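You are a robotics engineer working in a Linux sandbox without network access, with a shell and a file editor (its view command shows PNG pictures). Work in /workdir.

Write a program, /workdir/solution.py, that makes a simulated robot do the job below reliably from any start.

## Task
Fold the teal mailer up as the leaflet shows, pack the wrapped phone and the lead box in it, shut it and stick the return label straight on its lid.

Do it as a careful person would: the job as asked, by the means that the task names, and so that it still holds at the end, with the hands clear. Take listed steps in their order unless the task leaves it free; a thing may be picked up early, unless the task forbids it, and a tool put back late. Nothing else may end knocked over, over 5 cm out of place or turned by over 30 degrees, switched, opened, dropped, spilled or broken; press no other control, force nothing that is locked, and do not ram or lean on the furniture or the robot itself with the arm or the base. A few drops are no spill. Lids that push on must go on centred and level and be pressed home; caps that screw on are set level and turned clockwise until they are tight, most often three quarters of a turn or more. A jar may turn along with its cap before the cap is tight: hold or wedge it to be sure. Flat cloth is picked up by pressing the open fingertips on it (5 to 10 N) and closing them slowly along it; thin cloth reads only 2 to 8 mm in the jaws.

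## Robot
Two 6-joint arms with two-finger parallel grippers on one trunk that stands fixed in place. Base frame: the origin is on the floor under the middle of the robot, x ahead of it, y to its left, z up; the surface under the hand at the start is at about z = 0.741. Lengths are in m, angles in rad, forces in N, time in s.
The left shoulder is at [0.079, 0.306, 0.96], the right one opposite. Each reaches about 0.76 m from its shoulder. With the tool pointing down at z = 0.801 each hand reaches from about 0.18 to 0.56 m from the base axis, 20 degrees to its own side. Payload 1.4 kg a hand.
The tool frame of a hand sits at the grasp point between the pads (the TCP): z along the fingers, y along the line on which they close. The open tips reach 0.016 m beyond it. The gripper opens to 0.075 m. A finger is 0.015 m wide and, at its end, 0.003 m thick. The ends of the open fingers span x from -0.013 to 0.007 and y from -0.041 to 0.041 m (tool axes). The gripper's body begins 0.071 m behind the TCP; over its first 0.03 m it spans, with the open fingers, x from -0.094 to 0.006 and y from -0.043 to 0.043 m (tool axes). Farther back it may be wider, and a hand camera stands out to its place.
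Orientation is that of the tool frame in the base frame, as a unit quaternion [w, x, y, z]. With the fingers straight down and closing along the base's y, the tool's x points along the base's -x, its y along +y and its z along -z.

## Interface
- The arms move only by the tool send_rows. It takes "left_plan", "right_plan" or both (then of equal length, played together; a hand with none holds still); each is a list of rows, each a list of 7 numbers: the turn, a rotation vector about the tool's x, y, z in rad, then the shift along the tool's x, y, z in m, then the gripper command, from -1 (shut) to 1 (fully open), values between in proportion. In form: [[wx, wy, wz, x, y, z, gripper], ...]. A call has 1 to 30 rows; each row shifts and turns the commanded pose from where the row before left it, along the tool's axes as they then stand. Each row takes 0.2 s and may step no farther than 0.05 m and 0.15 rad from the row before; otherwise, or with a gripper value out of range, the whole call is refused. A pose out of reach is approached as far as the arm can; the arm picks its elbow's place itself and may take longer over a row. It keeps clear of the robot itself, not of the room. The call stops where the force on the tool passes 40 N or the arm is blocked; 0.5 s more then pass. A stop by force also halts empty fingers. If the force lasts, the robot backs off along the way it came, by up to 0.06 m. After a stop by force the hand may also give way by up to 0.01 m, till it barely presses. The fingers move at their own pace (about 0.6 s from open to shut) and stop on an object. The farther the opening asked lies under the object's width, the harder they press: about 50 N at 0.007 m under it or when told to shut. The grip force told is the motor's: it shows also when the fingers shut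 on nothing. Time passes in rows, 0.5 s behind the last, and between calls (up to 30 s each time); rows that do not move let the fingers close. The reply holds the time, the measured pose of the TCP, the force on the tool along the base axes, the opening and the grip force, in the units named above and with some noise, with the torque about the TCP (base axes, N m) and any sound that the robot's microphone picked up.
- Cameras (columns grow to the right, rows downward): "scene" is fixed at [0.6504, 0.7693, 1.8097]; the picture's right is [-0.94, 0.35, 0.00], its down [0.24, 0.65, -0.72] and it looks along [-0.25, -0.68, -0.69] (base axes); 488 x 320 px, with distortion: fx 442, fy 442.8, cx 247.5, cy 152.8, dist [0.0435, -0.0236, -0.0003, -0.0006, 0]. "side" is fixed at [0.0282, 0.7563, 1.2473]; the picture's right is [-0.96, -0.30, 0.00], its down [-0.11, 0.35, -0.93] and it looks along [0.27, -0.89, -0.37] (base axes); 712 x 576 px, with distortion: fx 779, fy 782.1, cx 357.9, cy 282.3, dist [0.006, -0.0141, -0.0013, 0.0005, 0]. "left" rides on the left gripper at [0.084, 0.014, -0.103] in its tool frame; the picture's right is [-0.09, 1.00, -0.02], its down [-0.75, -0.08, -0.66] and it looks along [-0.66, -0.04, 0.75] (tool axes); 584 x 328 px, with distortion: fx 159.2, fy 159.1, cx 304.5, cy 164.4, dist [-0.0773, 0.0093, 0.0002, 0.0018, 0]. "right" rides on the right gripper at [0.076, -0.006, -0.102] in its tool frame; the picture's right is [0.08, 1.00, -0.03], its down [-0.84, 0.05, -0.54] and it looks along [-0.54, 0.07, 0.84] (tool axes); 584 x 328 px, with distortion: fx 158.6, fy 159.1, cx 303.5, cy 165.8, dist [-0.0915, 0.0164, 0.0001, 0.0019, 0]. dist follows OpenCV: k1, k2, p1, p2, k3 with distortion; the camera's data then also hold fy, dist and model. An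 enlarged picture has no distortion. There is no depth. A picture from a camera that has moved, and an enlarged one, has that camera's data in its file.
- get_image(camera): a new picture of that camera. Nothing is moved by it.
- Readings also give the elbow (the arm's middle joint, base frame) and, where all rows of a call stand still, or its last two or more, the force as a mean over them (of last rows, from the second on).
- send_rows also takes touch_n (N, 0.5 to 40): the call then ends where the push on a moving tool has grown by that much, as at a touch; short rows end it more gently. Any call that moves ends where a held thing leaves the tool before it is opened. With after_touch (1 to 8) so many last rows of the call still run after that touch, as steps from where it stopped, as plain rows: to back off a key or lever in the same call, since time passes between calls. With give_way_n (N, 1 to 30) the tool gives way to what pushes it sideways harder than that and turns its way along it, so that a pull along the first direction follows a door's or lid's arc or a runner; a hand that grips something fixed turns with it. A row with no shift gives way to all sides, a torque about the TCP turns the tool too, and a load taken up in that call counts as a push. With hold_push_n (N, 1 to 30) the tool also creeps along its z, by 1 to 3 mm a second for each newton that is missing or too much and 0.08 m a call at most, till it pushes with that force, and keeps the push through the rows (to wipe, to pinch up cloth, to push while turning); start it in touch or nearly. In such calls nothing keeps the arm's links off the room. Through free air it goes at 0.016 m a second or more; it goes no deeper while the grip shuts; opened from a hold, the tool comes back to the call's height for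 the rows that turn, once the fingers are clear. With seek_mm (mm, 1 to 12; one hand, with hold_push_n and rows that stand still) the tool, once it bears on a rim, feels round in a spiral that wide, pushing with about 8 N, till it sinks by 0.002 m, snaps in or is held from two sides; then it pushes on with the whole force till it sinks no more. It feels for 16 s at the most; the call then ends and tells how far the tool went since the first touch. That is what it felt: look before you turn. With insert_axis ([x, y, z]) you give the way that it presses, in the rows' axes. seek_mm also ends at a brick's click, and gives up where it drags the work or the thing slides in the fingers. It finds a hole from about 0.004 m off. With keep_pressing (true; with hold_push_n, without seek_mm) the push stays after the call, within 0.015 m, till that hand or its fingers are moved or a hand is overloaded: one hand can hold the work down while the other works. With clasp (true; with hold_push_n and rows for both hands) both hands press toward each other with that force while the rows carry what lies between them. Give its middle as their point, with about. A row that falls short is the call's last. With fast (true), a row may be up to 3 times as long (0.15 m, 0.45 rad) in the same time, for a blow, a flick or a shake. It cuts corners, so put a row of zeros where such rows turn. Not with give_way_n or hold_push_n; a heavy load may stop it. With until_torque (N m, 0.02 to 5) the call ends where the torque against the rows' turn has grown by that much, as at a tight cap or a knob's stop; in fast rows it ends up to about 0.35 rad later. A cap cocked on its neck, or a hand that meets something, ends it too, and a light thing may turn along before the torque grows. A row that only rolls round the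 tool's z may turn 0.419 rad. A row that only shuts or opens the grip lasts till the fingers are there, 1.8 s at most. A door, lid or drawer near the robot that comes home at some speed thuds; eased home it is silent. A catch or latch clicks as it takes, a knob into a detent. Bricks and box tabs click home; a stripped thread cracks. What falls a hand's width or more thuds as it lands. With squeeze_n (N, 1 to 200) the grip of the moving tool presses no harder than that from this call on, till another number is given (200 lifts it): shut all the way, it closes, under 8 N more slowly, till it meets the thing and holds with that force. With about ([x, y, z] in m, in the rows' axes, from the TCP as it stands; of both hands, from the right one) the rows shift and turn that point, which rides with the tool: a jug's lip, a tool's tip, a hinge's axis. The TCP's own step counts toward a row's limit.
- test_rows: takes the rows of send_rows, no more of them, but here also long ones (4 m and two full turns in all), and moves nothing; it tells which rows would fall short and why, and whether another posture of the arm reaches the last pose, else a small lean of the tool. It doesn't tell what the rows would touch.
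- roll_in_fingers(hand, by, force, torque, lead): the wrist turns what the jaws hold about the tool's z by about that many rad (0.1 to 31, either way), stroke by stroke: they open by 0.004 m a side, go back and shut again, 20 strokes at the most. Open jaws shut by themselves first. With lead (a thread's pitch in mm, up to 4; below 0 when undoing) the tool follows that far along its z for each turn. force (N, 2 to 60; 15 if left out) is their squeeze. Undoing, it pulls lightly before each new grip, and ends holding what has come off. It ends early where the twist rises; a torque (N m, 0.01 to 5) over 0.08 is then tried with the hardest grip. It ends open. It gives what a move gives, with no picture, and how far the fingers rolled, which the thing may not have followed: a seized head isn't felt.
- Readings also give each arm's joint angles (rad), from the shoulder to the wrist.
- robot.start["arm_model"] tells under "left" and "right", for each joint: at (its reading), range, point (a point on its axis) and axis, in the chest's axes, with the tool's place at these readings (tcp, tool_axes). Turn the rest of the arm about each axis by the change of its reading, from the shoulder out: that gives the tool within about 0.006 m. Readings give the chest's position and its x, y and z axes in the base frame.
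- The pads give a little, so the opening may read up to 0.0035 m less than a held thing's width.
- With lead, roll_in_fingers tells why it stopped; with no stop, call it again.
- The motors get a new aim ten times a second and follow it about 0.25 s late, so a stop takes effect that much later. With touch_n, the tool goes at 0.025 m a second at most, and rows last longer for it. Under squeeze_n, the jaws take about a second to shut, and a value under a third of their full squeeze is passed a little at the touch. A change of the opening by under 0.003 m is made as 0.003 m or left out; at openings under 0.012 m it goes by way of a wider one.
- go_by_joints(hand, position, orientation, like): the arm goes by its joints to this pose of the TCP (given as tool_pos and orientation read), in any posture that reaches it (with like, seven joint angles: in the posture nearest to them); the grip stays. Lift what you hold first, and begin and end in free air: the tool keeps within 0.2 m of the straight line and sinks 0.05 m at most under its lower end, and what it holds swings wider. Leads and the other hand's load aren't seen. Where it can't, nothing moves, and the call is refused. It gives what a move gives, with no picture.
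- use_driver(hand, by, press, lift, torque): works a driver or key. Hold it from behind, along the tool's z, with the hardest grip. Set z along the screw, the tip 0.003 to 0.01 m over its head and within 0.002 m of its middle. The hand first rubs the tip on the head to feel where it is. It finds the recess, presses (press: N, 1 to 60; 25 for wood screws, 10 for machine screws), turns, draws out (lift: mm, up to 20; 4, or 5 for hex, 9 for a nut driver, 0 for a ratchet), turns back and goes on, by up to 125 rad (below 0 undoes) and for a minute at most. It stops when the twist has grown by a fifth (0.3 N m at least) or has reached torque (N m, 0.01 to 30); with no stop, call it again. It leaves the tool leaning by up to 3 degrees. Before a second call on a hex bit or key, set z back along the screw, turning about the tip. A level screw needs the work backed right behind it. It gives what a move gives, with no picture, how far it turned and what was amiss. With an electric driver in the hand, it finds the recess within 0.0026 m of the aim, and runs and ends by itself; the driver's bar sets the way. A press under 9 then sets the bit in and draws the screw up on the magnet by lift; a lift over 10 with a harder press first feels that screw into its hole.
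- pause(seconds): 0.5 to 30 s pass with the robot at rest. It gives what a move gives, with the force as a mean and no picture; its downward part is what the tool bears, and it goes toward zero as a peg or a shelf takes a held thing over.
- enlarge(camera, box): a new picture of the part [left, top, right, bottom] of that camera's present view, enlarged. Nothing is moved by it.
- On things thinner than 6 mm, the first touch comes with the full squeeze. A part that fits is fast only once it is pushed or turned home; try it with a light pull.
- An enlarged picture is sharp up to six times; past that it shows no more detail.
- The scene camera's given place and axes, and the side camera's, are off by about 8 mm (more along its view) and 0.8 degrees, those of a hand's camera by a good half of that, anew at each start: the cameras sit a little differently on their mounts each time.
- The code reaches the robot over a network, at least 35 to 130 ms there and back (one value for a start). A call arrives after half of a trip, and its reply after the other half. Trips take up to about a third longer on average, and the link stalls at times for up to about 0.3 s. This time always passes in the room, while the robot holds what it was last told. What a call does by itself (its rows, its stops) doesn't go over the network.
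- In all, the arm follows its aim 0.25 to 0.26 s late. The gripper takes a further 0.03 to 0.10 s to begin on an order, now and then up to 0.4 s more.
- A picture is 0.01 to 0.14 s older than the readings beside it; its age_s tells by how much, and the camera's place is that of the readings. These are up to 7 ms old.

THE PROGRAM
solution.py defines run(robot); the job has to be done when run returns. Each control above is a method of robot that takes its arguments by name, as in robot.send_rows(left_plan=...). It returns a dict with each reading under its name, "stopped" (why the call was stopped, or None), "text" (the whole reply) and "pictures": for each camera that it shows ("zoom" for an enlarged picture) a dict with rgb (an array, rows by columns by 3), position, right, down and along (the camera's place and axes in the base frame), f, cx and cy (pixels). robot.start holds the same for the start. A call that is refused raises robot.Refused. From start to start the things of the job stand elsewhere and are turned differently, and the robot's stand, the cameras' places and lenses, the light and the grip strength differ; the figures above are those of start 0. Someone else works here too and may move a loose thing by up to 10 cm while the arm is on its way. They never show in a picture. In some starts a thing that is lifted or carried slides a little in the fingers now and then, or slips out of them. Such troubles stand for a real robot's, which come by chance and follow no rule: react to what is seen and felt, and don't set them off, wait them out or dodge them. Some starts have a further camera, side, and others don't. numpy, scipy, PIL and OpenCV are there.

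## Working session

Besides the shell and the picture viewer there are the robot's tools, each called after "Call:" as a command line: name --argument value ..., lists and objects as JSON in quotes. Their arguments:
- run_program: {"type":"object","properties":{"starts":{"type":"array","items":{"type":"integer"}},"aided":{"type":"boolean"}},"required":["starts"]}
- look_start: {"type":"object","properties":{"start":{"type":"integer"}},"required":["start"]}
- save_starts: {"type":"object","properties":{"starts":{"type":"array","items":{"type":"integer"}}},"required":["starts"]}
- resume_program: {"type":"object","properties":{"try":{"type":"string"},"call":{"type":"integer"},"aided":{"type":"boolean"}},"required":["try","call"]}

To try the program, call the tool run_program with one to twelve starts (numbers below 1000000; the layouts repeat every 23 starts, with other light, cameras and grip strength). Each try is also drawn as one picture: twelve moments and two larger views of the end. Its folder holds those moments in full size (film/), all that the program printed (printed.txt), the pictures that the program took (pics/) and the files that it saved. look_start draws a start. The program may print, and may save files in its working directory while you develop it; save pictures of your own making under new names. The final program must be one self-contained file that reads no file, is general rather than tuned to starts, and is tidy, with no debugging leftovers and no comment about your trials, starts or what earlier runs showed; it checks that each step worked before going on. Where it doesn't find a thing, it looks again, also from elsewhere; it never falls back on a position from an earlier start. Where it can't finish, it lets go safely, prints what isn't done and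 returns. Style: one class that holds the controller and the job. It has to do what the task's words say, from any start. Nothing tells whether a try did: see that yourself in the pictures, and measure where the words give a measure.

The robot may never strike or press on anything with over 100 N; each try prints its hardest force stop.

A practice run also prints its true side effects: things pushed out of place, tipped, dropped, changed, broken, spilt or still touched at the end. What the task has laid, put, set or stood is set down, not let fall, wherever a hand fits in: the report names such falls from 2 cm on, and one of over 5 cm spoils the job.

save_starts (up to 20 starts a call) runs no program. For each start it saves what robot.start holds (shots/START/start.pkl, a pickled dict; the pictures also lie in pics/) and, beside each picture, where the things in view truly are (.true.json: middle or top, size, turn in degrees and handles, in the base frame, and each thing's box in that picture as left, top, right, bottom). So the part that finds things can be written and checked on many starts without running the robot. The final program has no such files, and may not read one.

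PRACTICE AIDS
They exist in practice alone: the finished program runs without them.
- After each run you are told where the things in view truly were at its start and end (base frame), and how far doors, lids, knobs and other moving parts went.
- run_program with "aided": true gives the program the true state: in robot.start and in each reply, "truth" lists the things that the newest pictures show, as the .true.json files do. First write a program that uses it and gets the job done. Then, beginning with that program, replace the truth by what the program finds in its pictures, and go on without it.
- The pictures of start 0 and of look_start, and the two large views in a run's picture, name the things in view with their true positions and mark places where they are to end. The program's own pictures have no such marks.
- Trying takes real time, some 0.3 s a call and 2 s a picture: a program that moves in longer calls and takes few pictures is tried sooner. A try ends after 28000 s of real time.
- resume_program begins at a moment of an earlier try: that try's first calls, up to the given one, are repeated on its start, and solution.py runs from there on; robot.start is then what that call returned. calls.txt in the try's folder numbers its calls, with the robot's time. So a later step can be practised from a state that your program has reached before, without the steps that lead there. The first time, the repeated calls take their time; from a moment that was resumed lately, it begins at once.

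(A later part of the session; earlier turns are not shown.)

```bash
cd /workdir/src; cat a_head.py
```

```text
"""Fold the teal mailer, pack it, shut it and stick the return label on its lid.

Lengths are in mm and angles in degrees, except joint angles and rotation vectors (rad).
The mailer's frame lies in the middle of its base: u to the right, v toward the lid, w up.
A hand's pose is that of the point between its fingertips.
"""
import re
from collections import namedtuple
from itertools import product
from types import SimpleNamespace

import cv2
import numpy as np
from numpy.linalg import inv, norm
from scipy.optimize import least_squares
from scipy.spatial.transform import Rotation

# ---------------------------------------------------------------- geometry


def sin(degrees):
    return np.sin(np.radians(degrees))


def cos(degrees):
    return np.cos(np.radians(degrees))


def rot(vector):
    return cv2.Rodrigues(np.array(vector, float))[0]


def log(matrix):
    return Rotation.from_matrix(matrix).as_rotvec()


def rx(degrees):
    return rot([np.radians(degrees), 0, 0])


def ry(degrees):
    return rot([0, np.radians(degrees), 0])


def rz(degrees):
    return rot([0, 0, np.radians(degrees)])


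def pose(place=(0, 0, 0), axes=np.eye(3)):
    frame = np.eye(4)
    frame[:3, :3], frame[:3, 3] = axes, place
    return frame


def twist(six):
    return pose(six[:3], rot(six[3:6]))


def untwist(frame):
    return np.r_[frame[:3, 3], log(frame[:3, :3])]


def apply(frame, points):
    return np.asarray(points, float) @ frame[:3, :3].T + frame[:3, 3]


def squared(axes):
    """The rotation nearest to three rounded axes."""
    left, _, right = np.linalg.svd(np.array(axes, float).T)
    return left @ right


def heading(frame):
    return np.degrees(np.arctan2(frame[1, 0], frame[0, 0]))


def wrap(degrees, period=360):
    return (degrees + period / 2) % period - period / 2


def blend(first, second, share):
    turn = log(first[:3, :3].T @ second[:3, :3])
    return pose(first[:3, 3] + share * (second - first)[:3, 3], first[:3, :3] @ rot(share * turn))


def raised(frame, height):
    return pose((0, 0, height)) @ frame


def lattice(low, high, spacing):
    return np.array(list(product(*[np.linspace(a, b, 1 + int(np.ceil((b - a) / spacing))) for a, b in zip(low, high)])))


def clearance(points, top, size):
    """How far points stay from a cuboid that is given by the pose of its top; below 0 inside it."""
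    beyond = abs(apply(inv(top), points) + (0, 0, size[2] / 2)) - np.divide(size, 2)
    return (norm(np.maximum(beyond, 0), axis=1) + np.minimum(beyond.max(1), 0)).min()


def footprint(top, size):
    return apply(top, lattice((-size[0] / 2, -size[1] / 2, -size[2]), (size[0] / 2, size[1] / 2, -size[2]), 15))


# ---------------------------------------------------------------- the robot

HANDS = ("left", "right")
SIDE = {"left": -1, "right": 1}
OTHER = {"left": "right", "right": "left"}
JOINTS = [0, 1, 3, 4, 5, 6]
TIP = pose((0, 0, 16))
WRIST = (-44, 0, -182)
OPEN = 75
STAND = pose((0, 0, 850)), (286, 720, 850)  # the top and the size of what the arms stand on
STRETCHED = 0.55  # the elbow's angle where the arm is all but straight
DOWN = np.array([[0., -1, 0], [-1, 0, 0], [0, 0, -1]])  # in u, v, w: the camera toward the robot
STIFFNESS = np.array([80, 80, 80, 10, 10, 10]) * 1e3  # N mm / rad
DEAD_BAND = np.array([7, 19, 13, 12, 14, 13]) * 1e-3  # rad by which friction holds a joint back
LAG = np.array([0, 0, 0, 0.45, 0.45, 0.45])  # rows by which the wrist trails the other joints
LINK_MASS = np.array([1.47, 0.98, 0.47, 0.4, 0.6])
# Usual size of an arm's errors: joint zeros, sag per N m, gear scale, backlash, camera mount.
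ERROR_SIZE = np.array([[0.03] * 6, [0.003] * 3 + [0.02] * 3, [0.008] * 6, [0.002] * 6,
                       [4] * 3 + [0.008] * 3])

# Where a hand looks at the blank from to learn these errors: u, v, w, lean out, lean back, roll.
POSTURES = [(130, 60, 150, 20, 0, 0), (190, 20, 75, 10, 0, 30), (60, 40, 110, -5, 5, 0), (0, 70, 130, 10, 30, -15),
            (70, 110, 150, 35, 25, 10), (60, 50, 100, 55, 10, 0), (150, 70, 80, 50, -15, 20),
            (60, 70, 140, 35, -20, 70), (120, 60, 90, 10, 0, 95), (40, 40, 150, 10, 30, 80),
            (110, 20, 90, 25, 45, 60), (170, 60, 170, 25, 10, 40)]

FINGER = [(0, -6, 2.3), (-14, -18, 4.5), (-28, -30, 6.7), (-47, -47, 14), (-61, -70, 20), (-70, -98, 24)]  # z, x, thickness
FINGER = np.array([(x, y, z) for z in np.arange(0, -71, -3.5)
                   for edge, thick in [[np.interp(-z, -np.array(FINGER)[:, 0], np.array(FINGER)[:, k]) for k in (1, 2)]]
                   for x in np.linspace(edge, 6, 2 - int(edge / 10)) for y in (0, thick)])
HAND_BODY = np.vstack([lattice((-98, -41, -108), (6, 41, -86), 25), lattice((-70, -26, -210), (-18, 26, -130), 26),
                       lattice((70, -25, -150), (103, 25, -112), 40)])

Aim = namedtuple("Aim", "pose gap push", defaults=(None, (0, 0, 0)))
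View = namedtuple("View", "pose f centre rgb teal vote")

# ---------------------------------------------------------------- the mailer

CARD = 0.75  # half the card's thickness
Panel = namedtuple("Panel", "parent hinge outward outline")


def cut_blank():
    """The panels of the flat blank, parents first."""
    def across(half):
        return half + [(-u, v) for u, v in half[::-1]]

    def along(half):
        return half + [(u, -v) for u, v in half[::-1]]

    ear = [(88.5, 58.5), (135.8, 58.5), (140, 62.6), (140, 96.5), (114.8, 110.5), (88.5, 112.2)]
    wing = [(82.5, 116.6), (91, 117.7), (99.3, 121.5), (107.5, 128.1), (115.7, 136.9), (124, 148.6),
            (132.3, 162.6), (132.3, 201.3), (82.5, 219.3)]
    front = [(88.5, -56), (88.5, -113.6), (10.5, -113.6), (9, -108.5), (5.2, -104.5), (1, -103.2)]
    tuck = [(78.3, 224), (78.3, 255), (76.8, 263.3), (72.6, 270.1), (65.7, 274.7), (57.5, 276.3)]
    panels = {
        "base": Panel(None, (0, 0), (0, 0), across([(90.8, -56), (90.8, 56)])),
        "front wall": Panel("base", (0, -56), (0, -1), across(front)),
        "back wall": Panel("base", (0, 56), (0, 1), across([(88.5, 56), (88.5, 114)])),
        "lid": Panel("back wall", (0, 114), (0, 1), across([(82.5, 114), (82.5, 224)])),
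        "tuck flap": Panel("lid", (0, 224), (0, 1), across(tuck))}
    for side, sign in SIDE.items():
        for name, parent, outline in (
                ("front ear", "front wall", [(u, -v) for u, v in ear]),
                ("back ear", "back wall", ear),
                ("lid wing", "lid", wing),
                ("outer wall", "base", along([(90.8, 56.7), (148.7, 56.7)])),
                ("wall top", side + " outer wall", along([(148.7, 53.8), (153.6, 53.8)])),
                ("inner wall", side + " wall top", along([(153.6, 53.5), (209.4, 50.5)]))):
            outline = [(sign * u, v) for u, v in outline]
            panels[f"{side} {name}"] = Panel(parent, outline[0], (sign, 0), outline)
    return panels


PANELS = cut_blank()
NAMES = list(PANELS)


def panel_frames(folds):
    """For each panel, the motion that takes it from the flat blank to where the folds put it."""
    frames = {None: np.eye(4)}
    for name, panel in PANELS.items():
        turn = rot(np.radians(folds.get(name, 0)) * np.array([panel.outward[1], -panel.outward[0], 0]))
        hinge = np.array([*panel.hinge, 0])
        frames[name] = frames[panel.parent] @ pose(hinge - turn @ hinge, turn)
    return np.array([frames[name] for name in NAMES])


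def hangs_on(name, other):
    return name is not None and (name == other or hangs_on(PANELS[name].parent, other))


def draw_blank():
    chart = np.full((1200, 1200), 255, np.uint8)
    for index, panel in enumerate(PANELS.values()):
        cv2.fillPoly(chart, [np.int32(np.round(np.array(panel.outline) * 2 + 600))], index)
    return chart


CHART = draw_blank()
CARRIES = np.array([[hangs_on(name, other) for name in NAMES] for other in NAMES])


def panel_at(points):
    """The index of the panel at points of the flat blank, 255 beside it."""
    cell = np.clip(points[..., :2] * 2 + 600.5, 0, 1199).astype(int)
    return CHART[cell[..., 1], cell[..., 0]]


def sample_edges(spacing=5):
    """Points on the panels' outlines: place, tangent, outward normal, panel, hinge (0 if cut)."""
    rows = []
    for index, panel in enumerate(PANELS.values()):
        corners = np.c_[panel.outline, np.zeros(len(panel.outline))]
        sense = np.sign(cv2.contourArea(np.float32(panel.outline), True))
        for start, end in zip(corners, np.roll(corners, -1, 0)):
            count = int(norm(end - start) / spacing)
            for k in range(count):
                place = start + (end - start) * (k + 0.5) / count
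                tangent = (end - start) / norm(end - start)
                outward = sense * np.cross(tangent, [0, 0, 1])
                beyond = int(panel_at(place + outward))
                rows.append((place, tangent, outward, index, 0 if beyond == 255 else max(index, beyond)))
    return SimpleNamespace(**dict(zip(("place", "tangent", "outward", "panel", "hinge"),
                                      map(np.array, zip(*rows)))))


EDGES = sample_edges()


# ---------------------------------------------------------------- the loose things


def closing(image, size):
    return cv2.morphologyEx(image, cv2.MORPH_CLOSE, cv2.getStructuringElement(cv2.MORPH_ELLIPSE, (size, size)))


def pink(rgb):
    redness = (rgb[..., 0] - rgb[..., 1]) / (rgb[..., 0] + rgb[..., 1] + 60)
    redness -= np.median(np.r_[0, redness[(rgb.min(2) > 60) & (abs(redness) < 0.1)]])
    return closing(np.uint8(redness > 0.6 * np.median(np.r_[0.15, redness[redness > 0.1]])), 25)


def printed(rgb):
    """Where there is print with something pale all round it."""
    paper = closing(rgb, 13) + 10
    level = paper[..., :2].min(2)
    even = cv2.erode(level, np.ones((7, 7))) > 0.8 * cv2.dilate(level, np.ones((7, 7)))
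    pale = (level > 70) & (level > 0.72 * paper[..., :2].max(2))
    return closing(np.uint8(even & pale & (rgb[..., 0] + 10 < 0.92 * paper[..., 0])), 7)


def white(rgb):
    """Where it is paler than anything nearby, print aside, and something dark is not far."""
    level = closing(rgb.min(2), 21)
    palest, darkest = cv2.dilate(level, np.ones((41, 41))), cv2.erode(level, np.ones((81, 81)))
    return cv2.morphologyEx(np.uint8((level > 0.8 * palest) & (level > 1.7 * darkest + 10)), cv2.MORPH_OPEN,
                            cv2.getStructuringElement(cv2.MORPH_ELLIPSE, (17, 17)))


# A thing is known by a mark on its top: a test for the mark's pixels, and the mark's length and width.
Thing = namedtuple("Thing", "name size mark mark_size squeeze")
PHONE = Thing("wrapped phone", (138, 58, 17), pink, (141, 64), 20)
LEAD_BOX = Thing("lead box", (85, 45, 20), printed, (58, 17), 8)
LABEL = Thing("return label", (90, 60, 75), white, (88, 58), 15)
# Where a hand looks for things from: x, y to its own side, height over their tops, lean out, lean back, roll.
LOOKOUTS = [(320, 170, 150, -25, 0, 90), (410, 250, 180, -25, 10, 105), (290, 350, 190, -5, 10, 105),
            (400, 290, 190, -10, 20, 45), (460, 300, 150, -25, 0, 75), (340, 270, 155, 10, 12, 0),
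            (310, 140, 180, 20, -5, -90), (450, 130, 190, 10, 10, -90)]


class Unfinished(Exception):
    """A step of the job could not be done."""


class Packer:
    """The controller of both arms, their sight, and the job."""

    def __init__(self, robot):
        self.robot = robot
        self.reply = robot.start
        self.clicks = 0
        self.arms = {}
        for hand in HANDS:
            self.set_up_arm(hand)
        self.box = pose((360, -40, 741), rz(-90))
        self.folds = dict.fromkeys(NAMES, 0.0)
        self.places = {}
```

```bash
cd /workdir/src; cat d_things.py f_label.py g_job.py
```

```text
    # ------------------------------------------------------------ loose things

    def spot(self, views, thing, around, half):
        """Poses of whatever looks like a thing's top, in a square around a point at that height."""
        steps = np.arange(-half, half + 1.0)
        grid = np.dstack([*np.meshgrid(steps, steps), np.zeros((len(steps),) * 2)]) + around
        rgb = np.max([self.sample(view.rgb, self.project(view, grid), 0) for view in views], axis=0)
        rgb = cv2.GaussianBlur(rgb, (0, 0), 0.7)
        mask = cv2.morphologyEx(thing.mark(rgb), cv2.MORPH_OPEN, np.ones((3, 3), np.uint8))
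        found = []
        for contour in cv2.findContours(mask, cv2.RETR_LIST, cv2.CHAIN_APPROX_SIMPLE)[0]:
            middle, size, angle = cv2.minAreaRect(contour)
            misfit = (abs(np.sort(size)[::-1] - thing.mark_size) / np.sqrt(thing.mark_size)).max()
            if misfit < 1.7 and -cv2.contourArea(contour, True) > 0.55 * np.prod(size):
                place = around + np.r_[np.subtract(middle, half), 0]
                found.append((misfit, pose(place, rz(angle + 90 * (size[1] > size[0])))))
        return [top for _, top in sorted(found, key=lambda pair: pair[0])]

    def survey(self, hand, things):
        """Look from one place after another till each thing has shown twice at the same spot."""
        sightings = {thing: [] for thing in things}
        for looker, (x, y, height, out, back, roll) in product((hand, OTHER[hand]), LOOKOUTS):
            sign, table, height = SIDE[looker], self.box[2, 3] - CARD, height + things[0].size[2]
            axes = rz(-90) @ ry(sign * out) @ rx(back) @ rz(sign * roll) @ DOWN
            self.fly(looker, Aim(pose((x, -sign * y, table + height), axes), 0), height)
            views = [self.view(looker, corner=corner) for corner in product((-1, 1), repeat=2)]
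            for thing, before in list(sightings.items()):
                found = self.spot(views, thing, np.array([500, -sign * 230, table + thing.size[2]]), 340)
                again = [top for top in found if any(norm((top - old)[:2, 3]) < 14 for old in before)]
                before += found
                if again:
                    self.places[thing] = again[0]
                    del sightings[thing]
            if not sightings:
                return
        raise Unfinished("the " + " and the ".join(thing.name for thing in sightings) + " could not be found")

    def check_place(self, hand, thing):
        """Look closely at where a thing was; its shift since then, or None if it is gone."""
        old = self.places[thing]
        view = self.view(hand, apply(old, lattice((-100, -80, 0), (100, 80, 0), 100)))
        found = self.spot([view], thing, old[:3, 3], 150)
        if not found:
            return None
        turn = wrap(heading(found[0]) - heading(old), 180)
        self.places[thing] = pose(found[0][:3, 3], rz(heading(old) + turn))
        return norm((found[0] - old)[:2, 3]) + abs(turn)

    def plan_grasp(self, thing, goal):
        """The best way to carry a thing: its cost, the hand's pose against the thing, and the thing's last pose."""
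        top, options = self.places[thing], []
        other = LEAD_BOX if thing is PHONE else PHONE
        for flip, pitch, tilt in product((0, 180), (0, -15, 15, -30, 30), (0, -10, 10)):
            grasp = pose((0, 0, 5 + abs(tilt) / 3 - thing.size[2]), rz(flip) @ rx(180 + tilt) @ ry(pitch))
            cost = self.shortfall("left", top @ grasp) + abs(pitch) / 30 + abs(tilt) / 5
            if cost < 12:
                for end in (goal, goal @ pose(axes=rz(180))):
                    options.append((cost + self.shortfall("left", end @ grasp), grasp, end))
        shifted = [(cost + abs(shift) / 20, pose((shift, 0, 0)) @ grasp, end)
                   for cost, grasp, end in options for shift in (0, -15, 15, -28, 28)]
        cramped = [max(0, 8 - clearance(self.bulk(Aim(top @ grasp, thing.size[1] + 17)), self.places[other], other.size))
                   for _, grasp, _ in shifted]
        return min([(cost + tight / 2, *rest) for (cost, *rest), tight in zip(shifted, cramped)],
                   key=lambda option: option[0], default=(np.inf, None, None))

    def pull_nearer(self, thing):
        """Draw a thing that lies too far away toward the shoulder, with the fingertips on its top."""
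        top = self.places[thing]
        away = (top[:3, 3] - self.arms["left"].points[0]) * (1, 1, 0)
        bearing = np.degrees(np.arctan2(away[1], away[0]))
        spots = [pose(top[:3, 3], rz(bearing - 90) @ rx(lean) @ rz(-90) @ DOWN) for lean in range(20, 60, 5)]
        spot = min(spots, key=lambda frame: round(self.shortfall("left", raised(frame, 30))))
        shift = pose(-away / norm(away) * np.clip(norm(away) - 470, 50, 130))
        self.fly("left", Aim(raised(spot, 25), 0), 70)
        self.move("left", spot, Aim(spot, 0, (0, 0, -7)), Aim(shift @ spot, 0, (0, 0, -7)), shift @ spot,
                  raised(shift @ spot, 60), speed=50)
        self.survey("left", [thing])

    def holds(self, hand, thing):
        return abs(self.opening(hand) - thing.size[1]) < 11

    def carry(self, thing, goal, height, slant=np.eye(4)):
        """Take a thing to a pose with the left hand, its underside passing at a height; False if that failed."""
        hand, wide = "left", thing.size[1] + 17
        for _ in range(3):
            _, grasp, end = self.plan_grasp(thing, goal)
            if grasp is None:
                self.pull_nearer(thing)
                return False
            self.fly(hand, Aim(self.places[thing] @ grasp @ pose((0, 0, -70)), OPEN), height + 50)
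            shift = self.check_place(hand, thing)
            if shift is None:
                self.survey(hand, [thing])
            elif shift < 20:
                break
        top = self.places[thing]
        self.move(hand, Aim(raised(top @ grasp, 30), wide))
        self.settle(hand, 2)
        self.move(hand, top @ grasp, speed=50)
        self.squeeze(hand, thing.squeeze, thing.size[1] - 18)
        self.wait(0.5)
        self.note('grasp', thing.name, untwist(grasp), self.opening(hand))
        level = self.box[2, 3] + height + thing.size[2]
        path = [raised(frame @ grasp, level - frame[2, 3]) for frame in (top, slant @ end)]
        held = self.holds(hand, thing) and self.move(hand, *path, speed=120) and self.holds(hand, thing)
        if held:
            self.settle(hand, 2)
            held = self.move(hand, end @ grasp, speed=60) and self.holds(hand, thing)
        self.release(hand, min(OPEN, self.opening(hand) + 8 if held else wide))
        self.move(hand, raised(slant @ self.arms[hand].goal, 80))
        self.grip(hand, OPEN)
        self.places[thing] = pose(end[:3, 3], rz(heading(end)))
        if not held or self.check_place(hand, thing) is None:
            self.survey(hand, [thing])
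            return False
        return True

    def clear_away(self, left):
        """Set the phone and the lead box down beyond a line on the left."""
        self.survey("left", [PHONE, LEAD_BOX])
        front = np.clip(self.box[0, 3] - 70, 310, 420)
        spots = lattice((front, left + 75, self.box[2, 3] - CARD), (front + 100, left + 175, self.box[2, 3] - CARD), 20)
        for _ in range(7):
            plans = []
            for thing, other in ((PHONE, LEAD_BOX), (LEAD_BOX, PHONE)):
                top = self.places[thing]
                if footprint(top, thing.size)[:, 1].min() < left - 10 or top[0, 3] > 560:
                    goals = [pose(spot + (0, 0, thing.size[2]), rz(90)) for spot in spots]
                    taken = np.vstack([footprint(self.places[other], other.size), self.outline()])
                    goal = min(goals, key=lambda goal: 20 * max(0, 35 - clearance(taken, goal, thing.size))
                               + goal[1, 3] + abs(goal[0, 3] - front - 100 * (thing is PHONE)) / 2)
                    plans.append((self.plan_grasp(thing, goal)[0] + top[0, 3] / 200, thing, goal))
            if not plans:
                return
            self.carry(*min(plans, key=lambda plan: plan[0])[1:], 35)
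            self.things()
        raise Unfinished("the phone and the lead box could not be moved off the blank")

    # ------------------------------------------------------------ the label

    def fit_label(self, views, top, reach=12):
        """The pose near a guess at which the label's outline is palest inside, and the share of it that is."""
        rim = lattice((-30, -45, 0), (30, 45, 0), 3)
        outward = np.trunc(rim / (30, 45, 1))
        rim, outward = (part[abs(outward).sum(1) == 1] for part in (rim, outward))
        for reach in (reach, reach / 4, reach / 16):
            steps = np.linspace(-reach, reach, 11)
            tops = np.array([top @ pose((u, v, 0), rz(turn)) for u, v, turn in product(steps, repeat=3)])
            lines = np.array([rim + side * max(0.8, reach / 5) * outward for side in (-1, 1)])
            points = np.einsum("tij,snj->stni", tops[:, :3, :3], lines) + tops[:, None, :3, 3]
            shades = [self.sample(view.rgb[..., 0], self.project(view, points)) for view in views]
            contrast = np.nan_to_num([(inside - outside) / (inside + 10) for inside, outside in shades])
            best = contrast.clip(-0.1, 0.5).mean((0, 2)).argmax()
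            top = tops[best]
        return top, (contrast[:, best].max(0) > 0.15).mean()

    def find_label(self):
        """The label's pose on its feeder, with v running from the free end into the feeder."""
        for _ in range(3):
            self.survey("right", [LABEL])
            top = pose(self.places[LABEL][:3, 3], rz(wrap(heading(self.places[LABEL]), 180) - 90))
            above = [pose(top[:3, 3] + (-40, 0, 90), rz(-90) @ rx(back) @ DOWN) for back in (10, 0, 20, 30)]
            self.fly("right", Aim(min(above, key=lambda spot: round(self.shortfall("right", spot))), OPEN), 160)
            top, share = self.fit_label([self.view("right", footprint(top, (100, 130, 0)))], top)
            self.lerr(top, 'found %.2f' % share)
            if share > 0.6:
                return top
        raise Unfinished("the return label's outline could not be made out")

    @staticmethod
    def on_label(top, grip, pitch, v=-33, w=0, gap=0):
        """An aim with the fingers above and below a label's near end; the grip is the hand's swing and roll."""
        return Aim(top @ pose((0, v, w), rx(90 - pitch) @ ry(grip[0]) @ rz(grip[1]) @ DOWN), gap)

    def flattest(self, top, grip):
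        """The least pitch at which the right hand can come to a label's near end."""
        return next((pitch for pitch in range(10, 50, 5) if all(
            self.shortfall("right", self.on_label(top, grip, pitch, v, w).pose) < 1 for v, w in ((-58, 0), (-33, 50)))), 50)

    def take_label(self, goal):
        """Pinch the label and bring it over its goal; the grip, the pitch and where the hand has to go for it."""
        hand, top = "right", self.find_label()
        grip = min(product((0, -15, 15, -30, 30), (90, -90)), key=lambda grip: max(15, self.flattest(top, grip))
                   + max(20, self.flattest(goal, grip)) / 2 + abs(grip[0]) / 8 - grip[1] / 30)
        pitch = self.flattest(top, grip)
        self.note('grip', grip, pitch, self.flattest(goal, grip))
        self.fly(hand, self.on_label(top, grip, pitch, -60, 0, 26), 150)
        self.settle(hand)
        self.move(hand, self.on_label(top, grip, pitch, gap=26), speed=30)
        self.settle(hand)
        self.grip(hand, 13)
        self.squeeze(hand, LABEL.squeeze)
        self.move(hand, self.on_label(top, grip, pitch, w=10), self.on_label(top, grip, pitch, -35, 60), speed=25)
        pitch = max(20, self.flattest(goal, grip))
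        slope = pitch + 8
        self.fly("left", self.at("left", -60, 40, 150, 15, 0, 90, OPEN), 150)
        self.fly(hand, self.on_label(goal, grip, pitch, 45 - 78 * cos(slope), 78 * sin(slope) + 14), 155)
        self.settle(hand)
        hanging = goal @ pose((0, 45, 14), rx(-slope)) @ pose((0, -45, 1))
        seen, share = self.fit_label([self.view("left", footprint(hanging, (100, 130, 0)))], hanging)
        self.lab('hanging %.2f %s %.1f gap %.1f' % (share, (inv(hanging) @ seen)[:2, 3], heading(inv(hanging) @ seen), self.opening(hand)));self.snap('left', footprint(hanging, (100, 130, 0)))
        return (grip, pitch, goal @ inv(seen) @ hanging) if share > 0.5 else None

    def stick_label(self):
        """Lay the label on the lid from its far end, hold it while the fingers slide off, and press it all over."""
        def pad(v, w, force=0, gap=0, lean=(25, 0, 90)):
            return self.at("left", -20, v, w, *lean, gap, push=(0, 0, -force))

        goal = self.box @ pose((20, 0, 57))
        held = next(filter(None, (self.take_label(goal) for _ in range(3))), None)
        if not held:
            raise Unfinished("the return label could not be taken from its feeder")
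        grip, pitch, aim = held
        self.move("right", *[self.on_label(aim, grip, pitch, 45 - 78 * cos(slope), 78 * sin(slope) + lift)
                             for slope, lift in ((pitch + 8, 14), (pitch + 8, 0), (18, 0), (10, 0), (3, 0))], speed=15)
        self.move("left", pad(35, 75))
        self.move("left", pad(35, 57), pad(35, 57, 3), pad(35, 66), pad(5, 66), pad(5, 57), pad(5, 57, 4), speed=30)
        self.lab('pressed')
        self.move("right", self.on_label(aim, grip, pitch, w=8))
        self.release("right", 13)
        self.move("right", self.on_label(aim, grip, pitch, -70, 11, 13), speed=15)
        self.ready("right")
        self.let_go("left")
        for gap, way in ((14, -1), (44, 1)):
            self.move("left", *[pad(v, w, force, gap, (0, 20, 0)) for v in way * np.arange(-40, 41, 10)
                                for w, force in ((68, 0), (57, 0), (57, 4), (57, 4), (68, 0))], speed=40)
        self.fly("left", self.at("left", -20, 10, 130, 5, 22, 0, OPEN), 110)
        seen, share = self.fit_label([self.view("left", footprint(goal, (100, 130, 0)))], goal)
        self.snap('left', footprint(goal, (200, 130, 0)))
        self.ready("left")
        self.look("lid")
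        self.lab('end %.2f %s %.1f' % (share, (inv(self.box) @ seen)[:2, 3], heading(inv(self.box) @ seen)))

    # ------------------------------------------------------------ the job

    def insist(self, fold, least, *arguments):
        """Make a fold, and make it again till the look that ends it shows its hinges at their least angles."""
        for _ in range(3):
            fold(*arguments)
            if all(self.folds[name] >= angle for name, angle in least.items()):
                return
        raise Unfinished(f"the {' and the '.join(least)} would not stay folded")

    def make_room(self):
        """Choose where to fold, clear of the feeder, and free that place."""
        self.report()
        feeder = footprint(self.find_label() @ pose((0, 37, 0)), (120, 118, 0))
        self.park("right")
        x, _, z = self.box[:3, 3]
        near = np.clip(350, x - 55, max(x + 10, 285))
        self.bench = pose((max(near, 428), np.clip(feeder[:, 1].max() + 345, 70, 108), z), rz(-90))
        self.clear_away(self.bench[1, 3] + 240)
        self.ready(*HANDS)
        self.look()
        self.drag(pose((near, self.bench[1, 3] - 55, z), rz(-90)))

    def fold_back(self):
        self.insist(self.raise_back_wall, {"back wall": 30})
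        self.drag(self.bench)
        self.insist(self.crease_back_wall, {"back wall": 78})

    def fold_front(self):
        self.insist(self.raise_front_wall, {"front wall": 30})
        self.insist(self.crease_front_wall, {"front wall": 68})

    def ears(self):
        for hand in HANDS:
            self.insist(self.fold_ears, {hand + " back ear": 62, hand + " front ear": 62}, hand)

    def sl(self):
        self.insist(self.fold_side, {"left outer wall": 85}, "left")

    def sr(self):
        self.insist(self.fold_side, {"right outer wall": 85}, "right")
        self.folds.update({"front wall": 89, "back wall": 90})

    def pack(self):
        """Lay the phone on the mailer's floor and the lead box on the phone."""
        level = CARD
        for thing in (PHONE, LEAD_BOX):
            level += thing.size[2]
            for _ in range(5):
                self.park("right")
                goal = self.box @ pose((0, 7, level + thing.size[1] / 2 * sin(6)), rx(6))
                carried = self.carry(thing, goal, 80, self.box @ pose((0, -28, 0), rx(6)) @ inv(self.box))
                self.things()
                self.ready(*HANDS)
                self.look()
                if carried and (abs(apply(inv(self.box), footprint(self.places[thing], thing.size)))[:, :2] < (93, 61)).all():
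                    break
            else:
                raise Unfinished(f"the {thing.name} could not be laid in the mailer")

    def wings(self):
        for hand in HANDS:
            self.insist(self.fold_wing, {hand + " lid wing": 78}, hand)

    def lid(self):
        self.insist(self.crease_tuck, {"tuck flap": 35})
        self.insist(self.shut_lid, {"lid": 85})
```

```bash
cd /workdir/src; cat b_ctl.py
```

```text
    # ------------------------------------------------------------ kinematics

    def set_up_arm(self, hand):
        model = self.reply["arm_model"][hand]
        chest = np.array(self.reply["chest position"])
        axes = np.array(model["axis"])[JOINTS]
        camera = self.robot.get_image(camera=hand)["pictures"][hand]
        self.arms[hand] = SimpleNamespace(
            zero=np.array(model["at"])[JOINTS], limits=np.array(model["range"])[JOINTS].T,
            points=1e3 * (np.array(model["point"])[JOINTS] + chest), axes=axes / norm(axes, axis=1)[:, None],
            tool=pose(1e3 * (model["tcp"] + chest), squared(model["tool_axes"])) @ TIP,
            mount=inv(self.read_pose(hand)) @ self.camera_pose(camera),
            lens=(camera["f"], np.array([camera["cx"], camera["cy"]]), np.array(camera["rgb"].shape[1::-1])),
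            errors=np.zeros((5, 6)), base=np.eye(4), gap=OPEN)
        self.resync(hand)

    def read_pose(self, hand):
        w, x, y, z = self.reply[hand + "_orientation"]
        axes = Rotation.from_quat([x, y, z, w]).as_matrix()
        return pose(1e3 * np.array(self.reply[hand + "_tool_pos"]), axes) @ TIP

    def read_joints(self, hand):
        return np.array(self.reply[hand + "_joint angles"])[JOINTS]

    def resync(self, hand):
        """Take the arm's measured state as the commanded one, as the robot does after a stop."""
        arm = self.arms[hand]
        arm.command, arm.joints, arm.sent = self.read_pose(hand), self.read_joints(hand), self.read_joints(hand)
        arm.sense, arm.push, arm.astray = np.zeros(6), np.zeros(3), False
        arm.goal = self.tip(hand)

    def chain(self, hand, joints):
        """The pose of an ideal arm's hand, and a point and the direction of each joint's axis."""
        arm = self.arms[hand]
        turn, shift, points, axes = np.eye(3), np.zeros(3), np.zeros((6, 3)), np.zeros((6, 3))
        for i in range(6):
            points[i], axes[i] = turn @ arm.points[i] + shift, turn @ arm.axes[i]
            turn = turn @ rot(arm.axes[i] * (joints[i] - arm.zero[i]))
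            shift = points[i] - turn @ arm.points[i]
        return pose(shift, turn) @ arm.tool, points, axes

    def jacobian(self, hand, joints):
        frame, points, axes = self.chain(hand, joints)
        return np.vstack([np.cross(axes, frame[:3, 3] - points).T, axes.T])

    def error_terms(self, hand, joints, sense):
        """What the joints' errors are proportional to: one, load, travel, way of the last move."""
        frame, points, axes = self.chain(hand, joints)
        centres = np.vstack([(points[1:-1] + points[2:]) / 2, apply(frame, (-40, 0, -106))])
        load = np.zeros(6)
        for i in range(1, 6):
            moment = LINK_MASS[i - 1:] @ (centres[i - 1:] - points[i])
            load[i] = 9.81e-3 * (axes[i, 1] * moment[0] - axes[i, 0] * moment[1])
        return np.array([np.ones(6), load, joints - self.arms[hand].zero, sense])

    def tip(self, hand, joints=None):
        """Where the hand truly is at these joint readings (the present ones if left out)."""
        arm = self.arms[hand]
        joints = self.read_joints(hand) if joints is None else joints
        offsets = (arm.errors[:4] * self.error_terms(hand, joints, arm.sense)).sum(0)
        return arm.base @ self.chain(hand, joints + offsets)[0]

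    def rough_joints(self, hand, goal):
        mirror = np.array([1, SIDE[hand], 1])
        wrist = mirror * (apply(goal, WRIST) - self.arms[hand].points[0])
        swing = np.arctan2(wrist[1], wrist[0])
        x, _, z = (mirror * goal[:3, :3].T) @ rot([0, 0, swing])
        pitch = np.arctan2(z[0], -z[2])
        level = -np.array([np.cos(pitch), 0, np.sin(pitch)])
        return [swing, 0.4, 2, np.pi - 2.4 - pitch, np.arccos(z[1]), np.arctan2(x @ np.cross(z, level), x @ level)]

    def solve(self, hand, goal, joints=None):
        """Joint readings that put the hand at a pose; at a joint's limit the orientation gives way."""
        arm = self.arms[hand]
        low, high = arm.limits[0] + 0.05, arm.limits[1] - 0.05
        low[2] = 0.7 * STRETCHED
        joints = np.clip(self.rough_joints(hand, goal) if joints is None else joints, low, high)
        weight = np.array([1, 1, 1, 30, 30, 30])
        for _ in range(30):
            now = self.tip(hand, joints)
            miss = weight * np.r_[(goal - now)[:3, 3], log(goal[:3, :3] @ now[:3, :3].T)]
            slope = weight[:, None] * self.jacobian(hand, joints)
            for _ in range(2):
                step = np.linalg.solve(slope.T @ slope + np.eye(6), slope.T @ miss)
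                slope = slope * ~((joints <= low) & (step < 0) | (joints >= high) & (step > 0))
            joints = np.clip(joints + step / max(1, abs(step).max() / 0.4), low, high)
            if abs(step).max() < 1e-3:
                break
        return joints

    @staticmethod
    def bulk(aim):
        """Points on a hand's fingers, body and camera."""
        finger = FINGER + (0, aim.gap / 2, 0)
        return apply(aim.pose, np.vstack([finger, finger * (1, -1, 1), HAND_BODY]))

    def shortfall(self, hand, goal, push=(0, 0, 0)):
        """By how many mm plus degrees a pose lies beyond easy reach, or too near the robot's stand."""
        joints = self.solve(hand, goal)
        miss = untwist(inv(goal) @ self.tip(hand, joints))
        frame, points, _ = self.chain(hand, joints + push @ self.jacobian(hand, joints)[:3] / STIFFNESS)
        cramped = max(0, 25 - clearance(apply(frame, HAND_BODY), *STAND), 78 - clearance(points[3:4], *STAND))
        return norm(miss[:3]) + np.degrees(norm(miss[3:]) + max(0, STRETCHED - joints[2])) + cramped

    # ------------------------------------------------------------ motion

    def call(self, control, **arguments):
        self.reply = getattr(self.robot, control)(**arguments)
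        self.clicks += self.reply["text"].count("click")

    def move(self, hand, *aims, speed=100):
        return self.move_both({hand: aims}, speed)

    def move_both(self, paths, speed=100):
        """Take hands through aims on straight lines, in step; False if the robot stopped on the way."""
        tracks = {hand: [] for hand in paths}
        for aims in zip(*paths.values()):
            legs = {hand: aim if isinstance(aim, Aim) else Aim(aim) for hand, aim in zip(paths, aims)}
            count = max(self.row_count(hand, aim, speed) for hand, aim in legs.items())
            for hand, aim in legs.items():
                tracks[hand] += self.track(hand, aim, count)
        return self.send({hand: self.commands(hand, track) for hand, track in tracks.items()})

    def row_count(self, hand, aim, speed):
        arm = self.arms[hand]
        change = untwist(inv(arm.goal) @ aim.pose)
        closing = 0 if aim.gap is None else abs(aim.gap - arm.gap)
        return int(np.ceil(max(0.5, norm(change[:3]) / (0.2 * speed), closing / min(20, 0.4 * speed),
                               norm(change[3:]) / min(0.13, 0.05 + speed / 2500), norm(aim.push - arm.push) / 4)))

    def track(self, hand, aim, count):
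        """Joints, their step, the extra command against friction and load, and the gap, row by row."""
        arm = self.arms[hand]
        start, first = arm.goal, arm.joints
        gap = arm.gap if aim.gap is None else aim.gap
        wide = norm(log(start[:3, :3].T @ aim.pose[:3, :3])) > 1.2
        last = self.solve(hand, aim.pose) if wide else None
        rows = []
        for share in np.arange(1, count + 1) / count:
            goal = blend(start, aim.pose, share)
            if wide and share < 1:
                goal[:3, :3] = self.tip(hand, first + share * (last - first))[:3, :3]
            step = self.solve(hand, goal, arm.joints) - arm.joints if not np.allclose(start, aim.pose) else np.zeros(6)
            arm.joints = arm.joints + step
            if norm((self.tip(hand, arm.joints) - goal)[:3, 3]) > 25:
                raise Unfinished(f"a place is out of the {hand} arm's reach")
            arm.sense = np.clip(arm.sense + np.clip(step / 0.0015, -1.2, 1.2), -1, 1)
            push = arm.push + share * (aim.push - arm.push)
            extra = arm.sense * DEAD_BAND + push @ self.jacobian(hand, arm.joints)[:3] / STIFFNESS
            rows.append((arm.joints, step, extra, arm.gap + share * (gap - arm.gap)))
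        arm.goal, arm.gap, arm.push = aim.pose, gap, np.array(aim.push, float)
        return rows

    def commands(self, hand, track):
        """Commanded joints and gaps; the wrist is led by its lag, and each call is eased out."""
        rows = []
        for k, (joints, step, extra, gap) in enumerate(track):
            if k == len(track) - 1 or len(rows) % 30 == 28:
                rows += [(joints + extra - (0.3 - LAG * 2 / 3) * step, gap), (joints + extra, gap)]
            else:
                rows.append((joints + extra + LAG * (step + track[k + 1][1]) / 2, gap))
        return rows

    def send(self, plans):
        """Play commanded joints and gaps as rows; go on where a row falls short or a grip is lost."""
        rows, marks = {hand: [] for hand in plans}, []
        for index, steps in enumerate(zip(*plans.values())):
            starts, ends = {hand: self.arms[hand].command @ inv(TIP) for hand in plans}, {}
            for hand, (joints, _) in zip(plans, steps):
                low, high = self.arms[hand].limits
                self.arms[hand].sent = np.clip(joints, low + 0.015, high - 0.015)
                self.arms[hand].command = self.chain(hand, self.arms[hand].sent)[0]
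                ends[hand] = self.arms[hand].command @ inv(TIP)
            changes = [untwist(inv(starts[hand]) @ ends[hand]) for hand in plans]
            parts = 1 + int(max(max(norm(c[:3]) / 49, norm(c[3:]) / 0.149) for c in changes))
            stops = [{hand: blend(starts[hand], ends[hand], k / parts) for hand in plans} for k in range(parts + 1)]
            for before, after in zip(stops, stops[1:]):
                marks.append((index, after))
                for hand, (_, gap) in zip(plans, steps):
                    change = untwist(inv(before[hand]) @ after[hand])
                    rows[hand].append(np.r_[change[3:], change[:3] / 1e3, 2 * gap / OPEN - 1].clip(-1, 1).tolist())
        for k in range(0, len(marks), 30):
            self.call("send_rows", **{hand + "_plan": rows[hand][k:k + 30] for hand in plans})
            slip = re.search(r"row (\d+).*left the tool", self.reply["text"])
            short = re.search(r"(left|right) hand out of reach.*?row (\d+)", self.reply["text"])
            if slip:
                index, rest = marks[k + int(slip[1]) - 1][0], {}
                for hand, arm in self.arms.items():
                    arm.command = self.read_pose(hand)
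                    rest[hand] = plans.get(hand, [(arm.sent, arm.gap)] * (marks[-1][0] + 1))[index:]
                return self.send(rest)
            if self.reply["stopped"]:
                for hand in HANDS:
                    self.resync(hand)
                return False
            if short:
                index, reached = marks[k + int(short[2]) - 1]
                for hand in plans:
                    self.arms[hand].command, self.arms[hand].astray = reached[hand] @ TIP, True
                return self.send({hand: plan[index + 1:] for hand, plan in plans.items()})
        return True

    def settle(self, hand, tolerance=1.2):
        """Work off what friction has left between a free hand and its goal."""
        arm = self.arms[hand]
        trim = np.zeros(6)
        for _ in range(4):
            miss = arm.joints - self.read_joints(hand)
            if norm(self.jacobian(hand, arm.joints)[:3] @ miss) < tolerance:
                break
            sense = np.where(abs(miss) > 0.002, np.sign(miss), arm.sense)
            trim = np.where(sense == arm.sense, trim + 0.8 * miss * (abs(miss) > 0.002), 0).clip(-0.02, 0.02)
            arm.sense = sense
            self.send({hand: [(arm.joints + sense * DEAD_BAND + trim, arm.gap)] * 2})

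    def grip(self, hand, gap):
        arm = self.arms[hand]
        return self.move(hand, Aim(arm.goal, gap, arm.push))

    def squeeze(self, hand, force, gap=0):
        """Close the fingers with a limited force; the opening that is left."""
        self.arms[hand].gap = gap
        self.call("send_rows", **{hand + "_plan": [[0] * 6 + [2 * gap / OPEN - 1]] * 2}, squeeze_n=force)
        return self.opening(hand)

    def release(self, hand, gap):
        self.squeeze(hand, 200, gap)

    def opening(self, hand):
        return 1e3 * self.reply[hand + "_finger_gap"]

    def wait(self, seconds):
        self.call("pause", seconds=seconds)

    def at(self, hand, u, v, w, out=0, back=0, roll=0, gap=0, finger=0, push=(0, 0, 0)):
        """An aim in the mailer's frame, mirrored for the left hand, so that u runs to the hand's own side.

        The wrist leans by `out` to that side and by `back` toward the front; `roll` turns the camera
        to that side. The place is that of the outer (finger 1) or inner (-1) pad's end, or of their middle.
        """
        sign = SIDE[hand]
        frame = self.box @ pose((sign * u, v, w), ry(sign * out) @ rx(back) @ rz(sign * roll) @ DOWN)
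        return Aim(frame @ pose((0, sign * finger * gap / 2, 0)), gap,
                   self.box[:3, :3] @ np.multiply(push, (sign, 1, 1)))

    def recommand(self, hand):
        """Make the robot's commanded pose the one reckoned here again."""
        arm = self.arms[hand]
        tool = arm.command @ inv(TIP)
        try:
            self.call("go_by_joints", hand=hand, like=np.insert(arm.sent, 2, 0).tolist(),
                      position=(tool[:3, 3] / 1e3).tolist(),
                      orientation=np.roll(Rotation.from_matrix(tool[:3, :3]).as_quat(), 1).tolist())
        except self.robot.Refused as why:
            self.note('refused', why)
            arm.command = self.chain(hand, self.read_joints(hand) + arm.sense * DEAD_BAND)[0]
        arm.astray = False

    def fly(self, hand, aim, height):
        """Go up to a height over the table, across, and down to an aim."""
        arm, level = self.arms[hand], self.box[2, 3] + height
        over = [raised(frame, max(0, level - frame[2, 3])) for frame in (arm.goal, aim.pose)]
        if not np.allclose(over[0], arm.goal) or arm.push.any():
            self.move(hand, over[0], speed=200)
        if arm.astray or norm((self.tip(hand) - arm.goal)[:3, 3]) > 12:  # the robot's command is not the one reckoned
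            self.note('astray', hand, arm.astray, (self.tip(hand) - arm.goal)[:3, 3])
            self.recommand(hand)
        return self.move(hand, over[0], Aim(over[1], aim.gap), aim, speed=200)

    def rest_pose(self, hand):
        sign = SIDE[hand]
        return pose((330, -30 - 290 * sign, self.box[2, 3] + 210), rz(-90) @ ry(20 * sign) @ rx(10) @ DOWN)

    def park(self, hand):
        self.fly(hand, Aim(self.rest_pose(hand)), 180)
```

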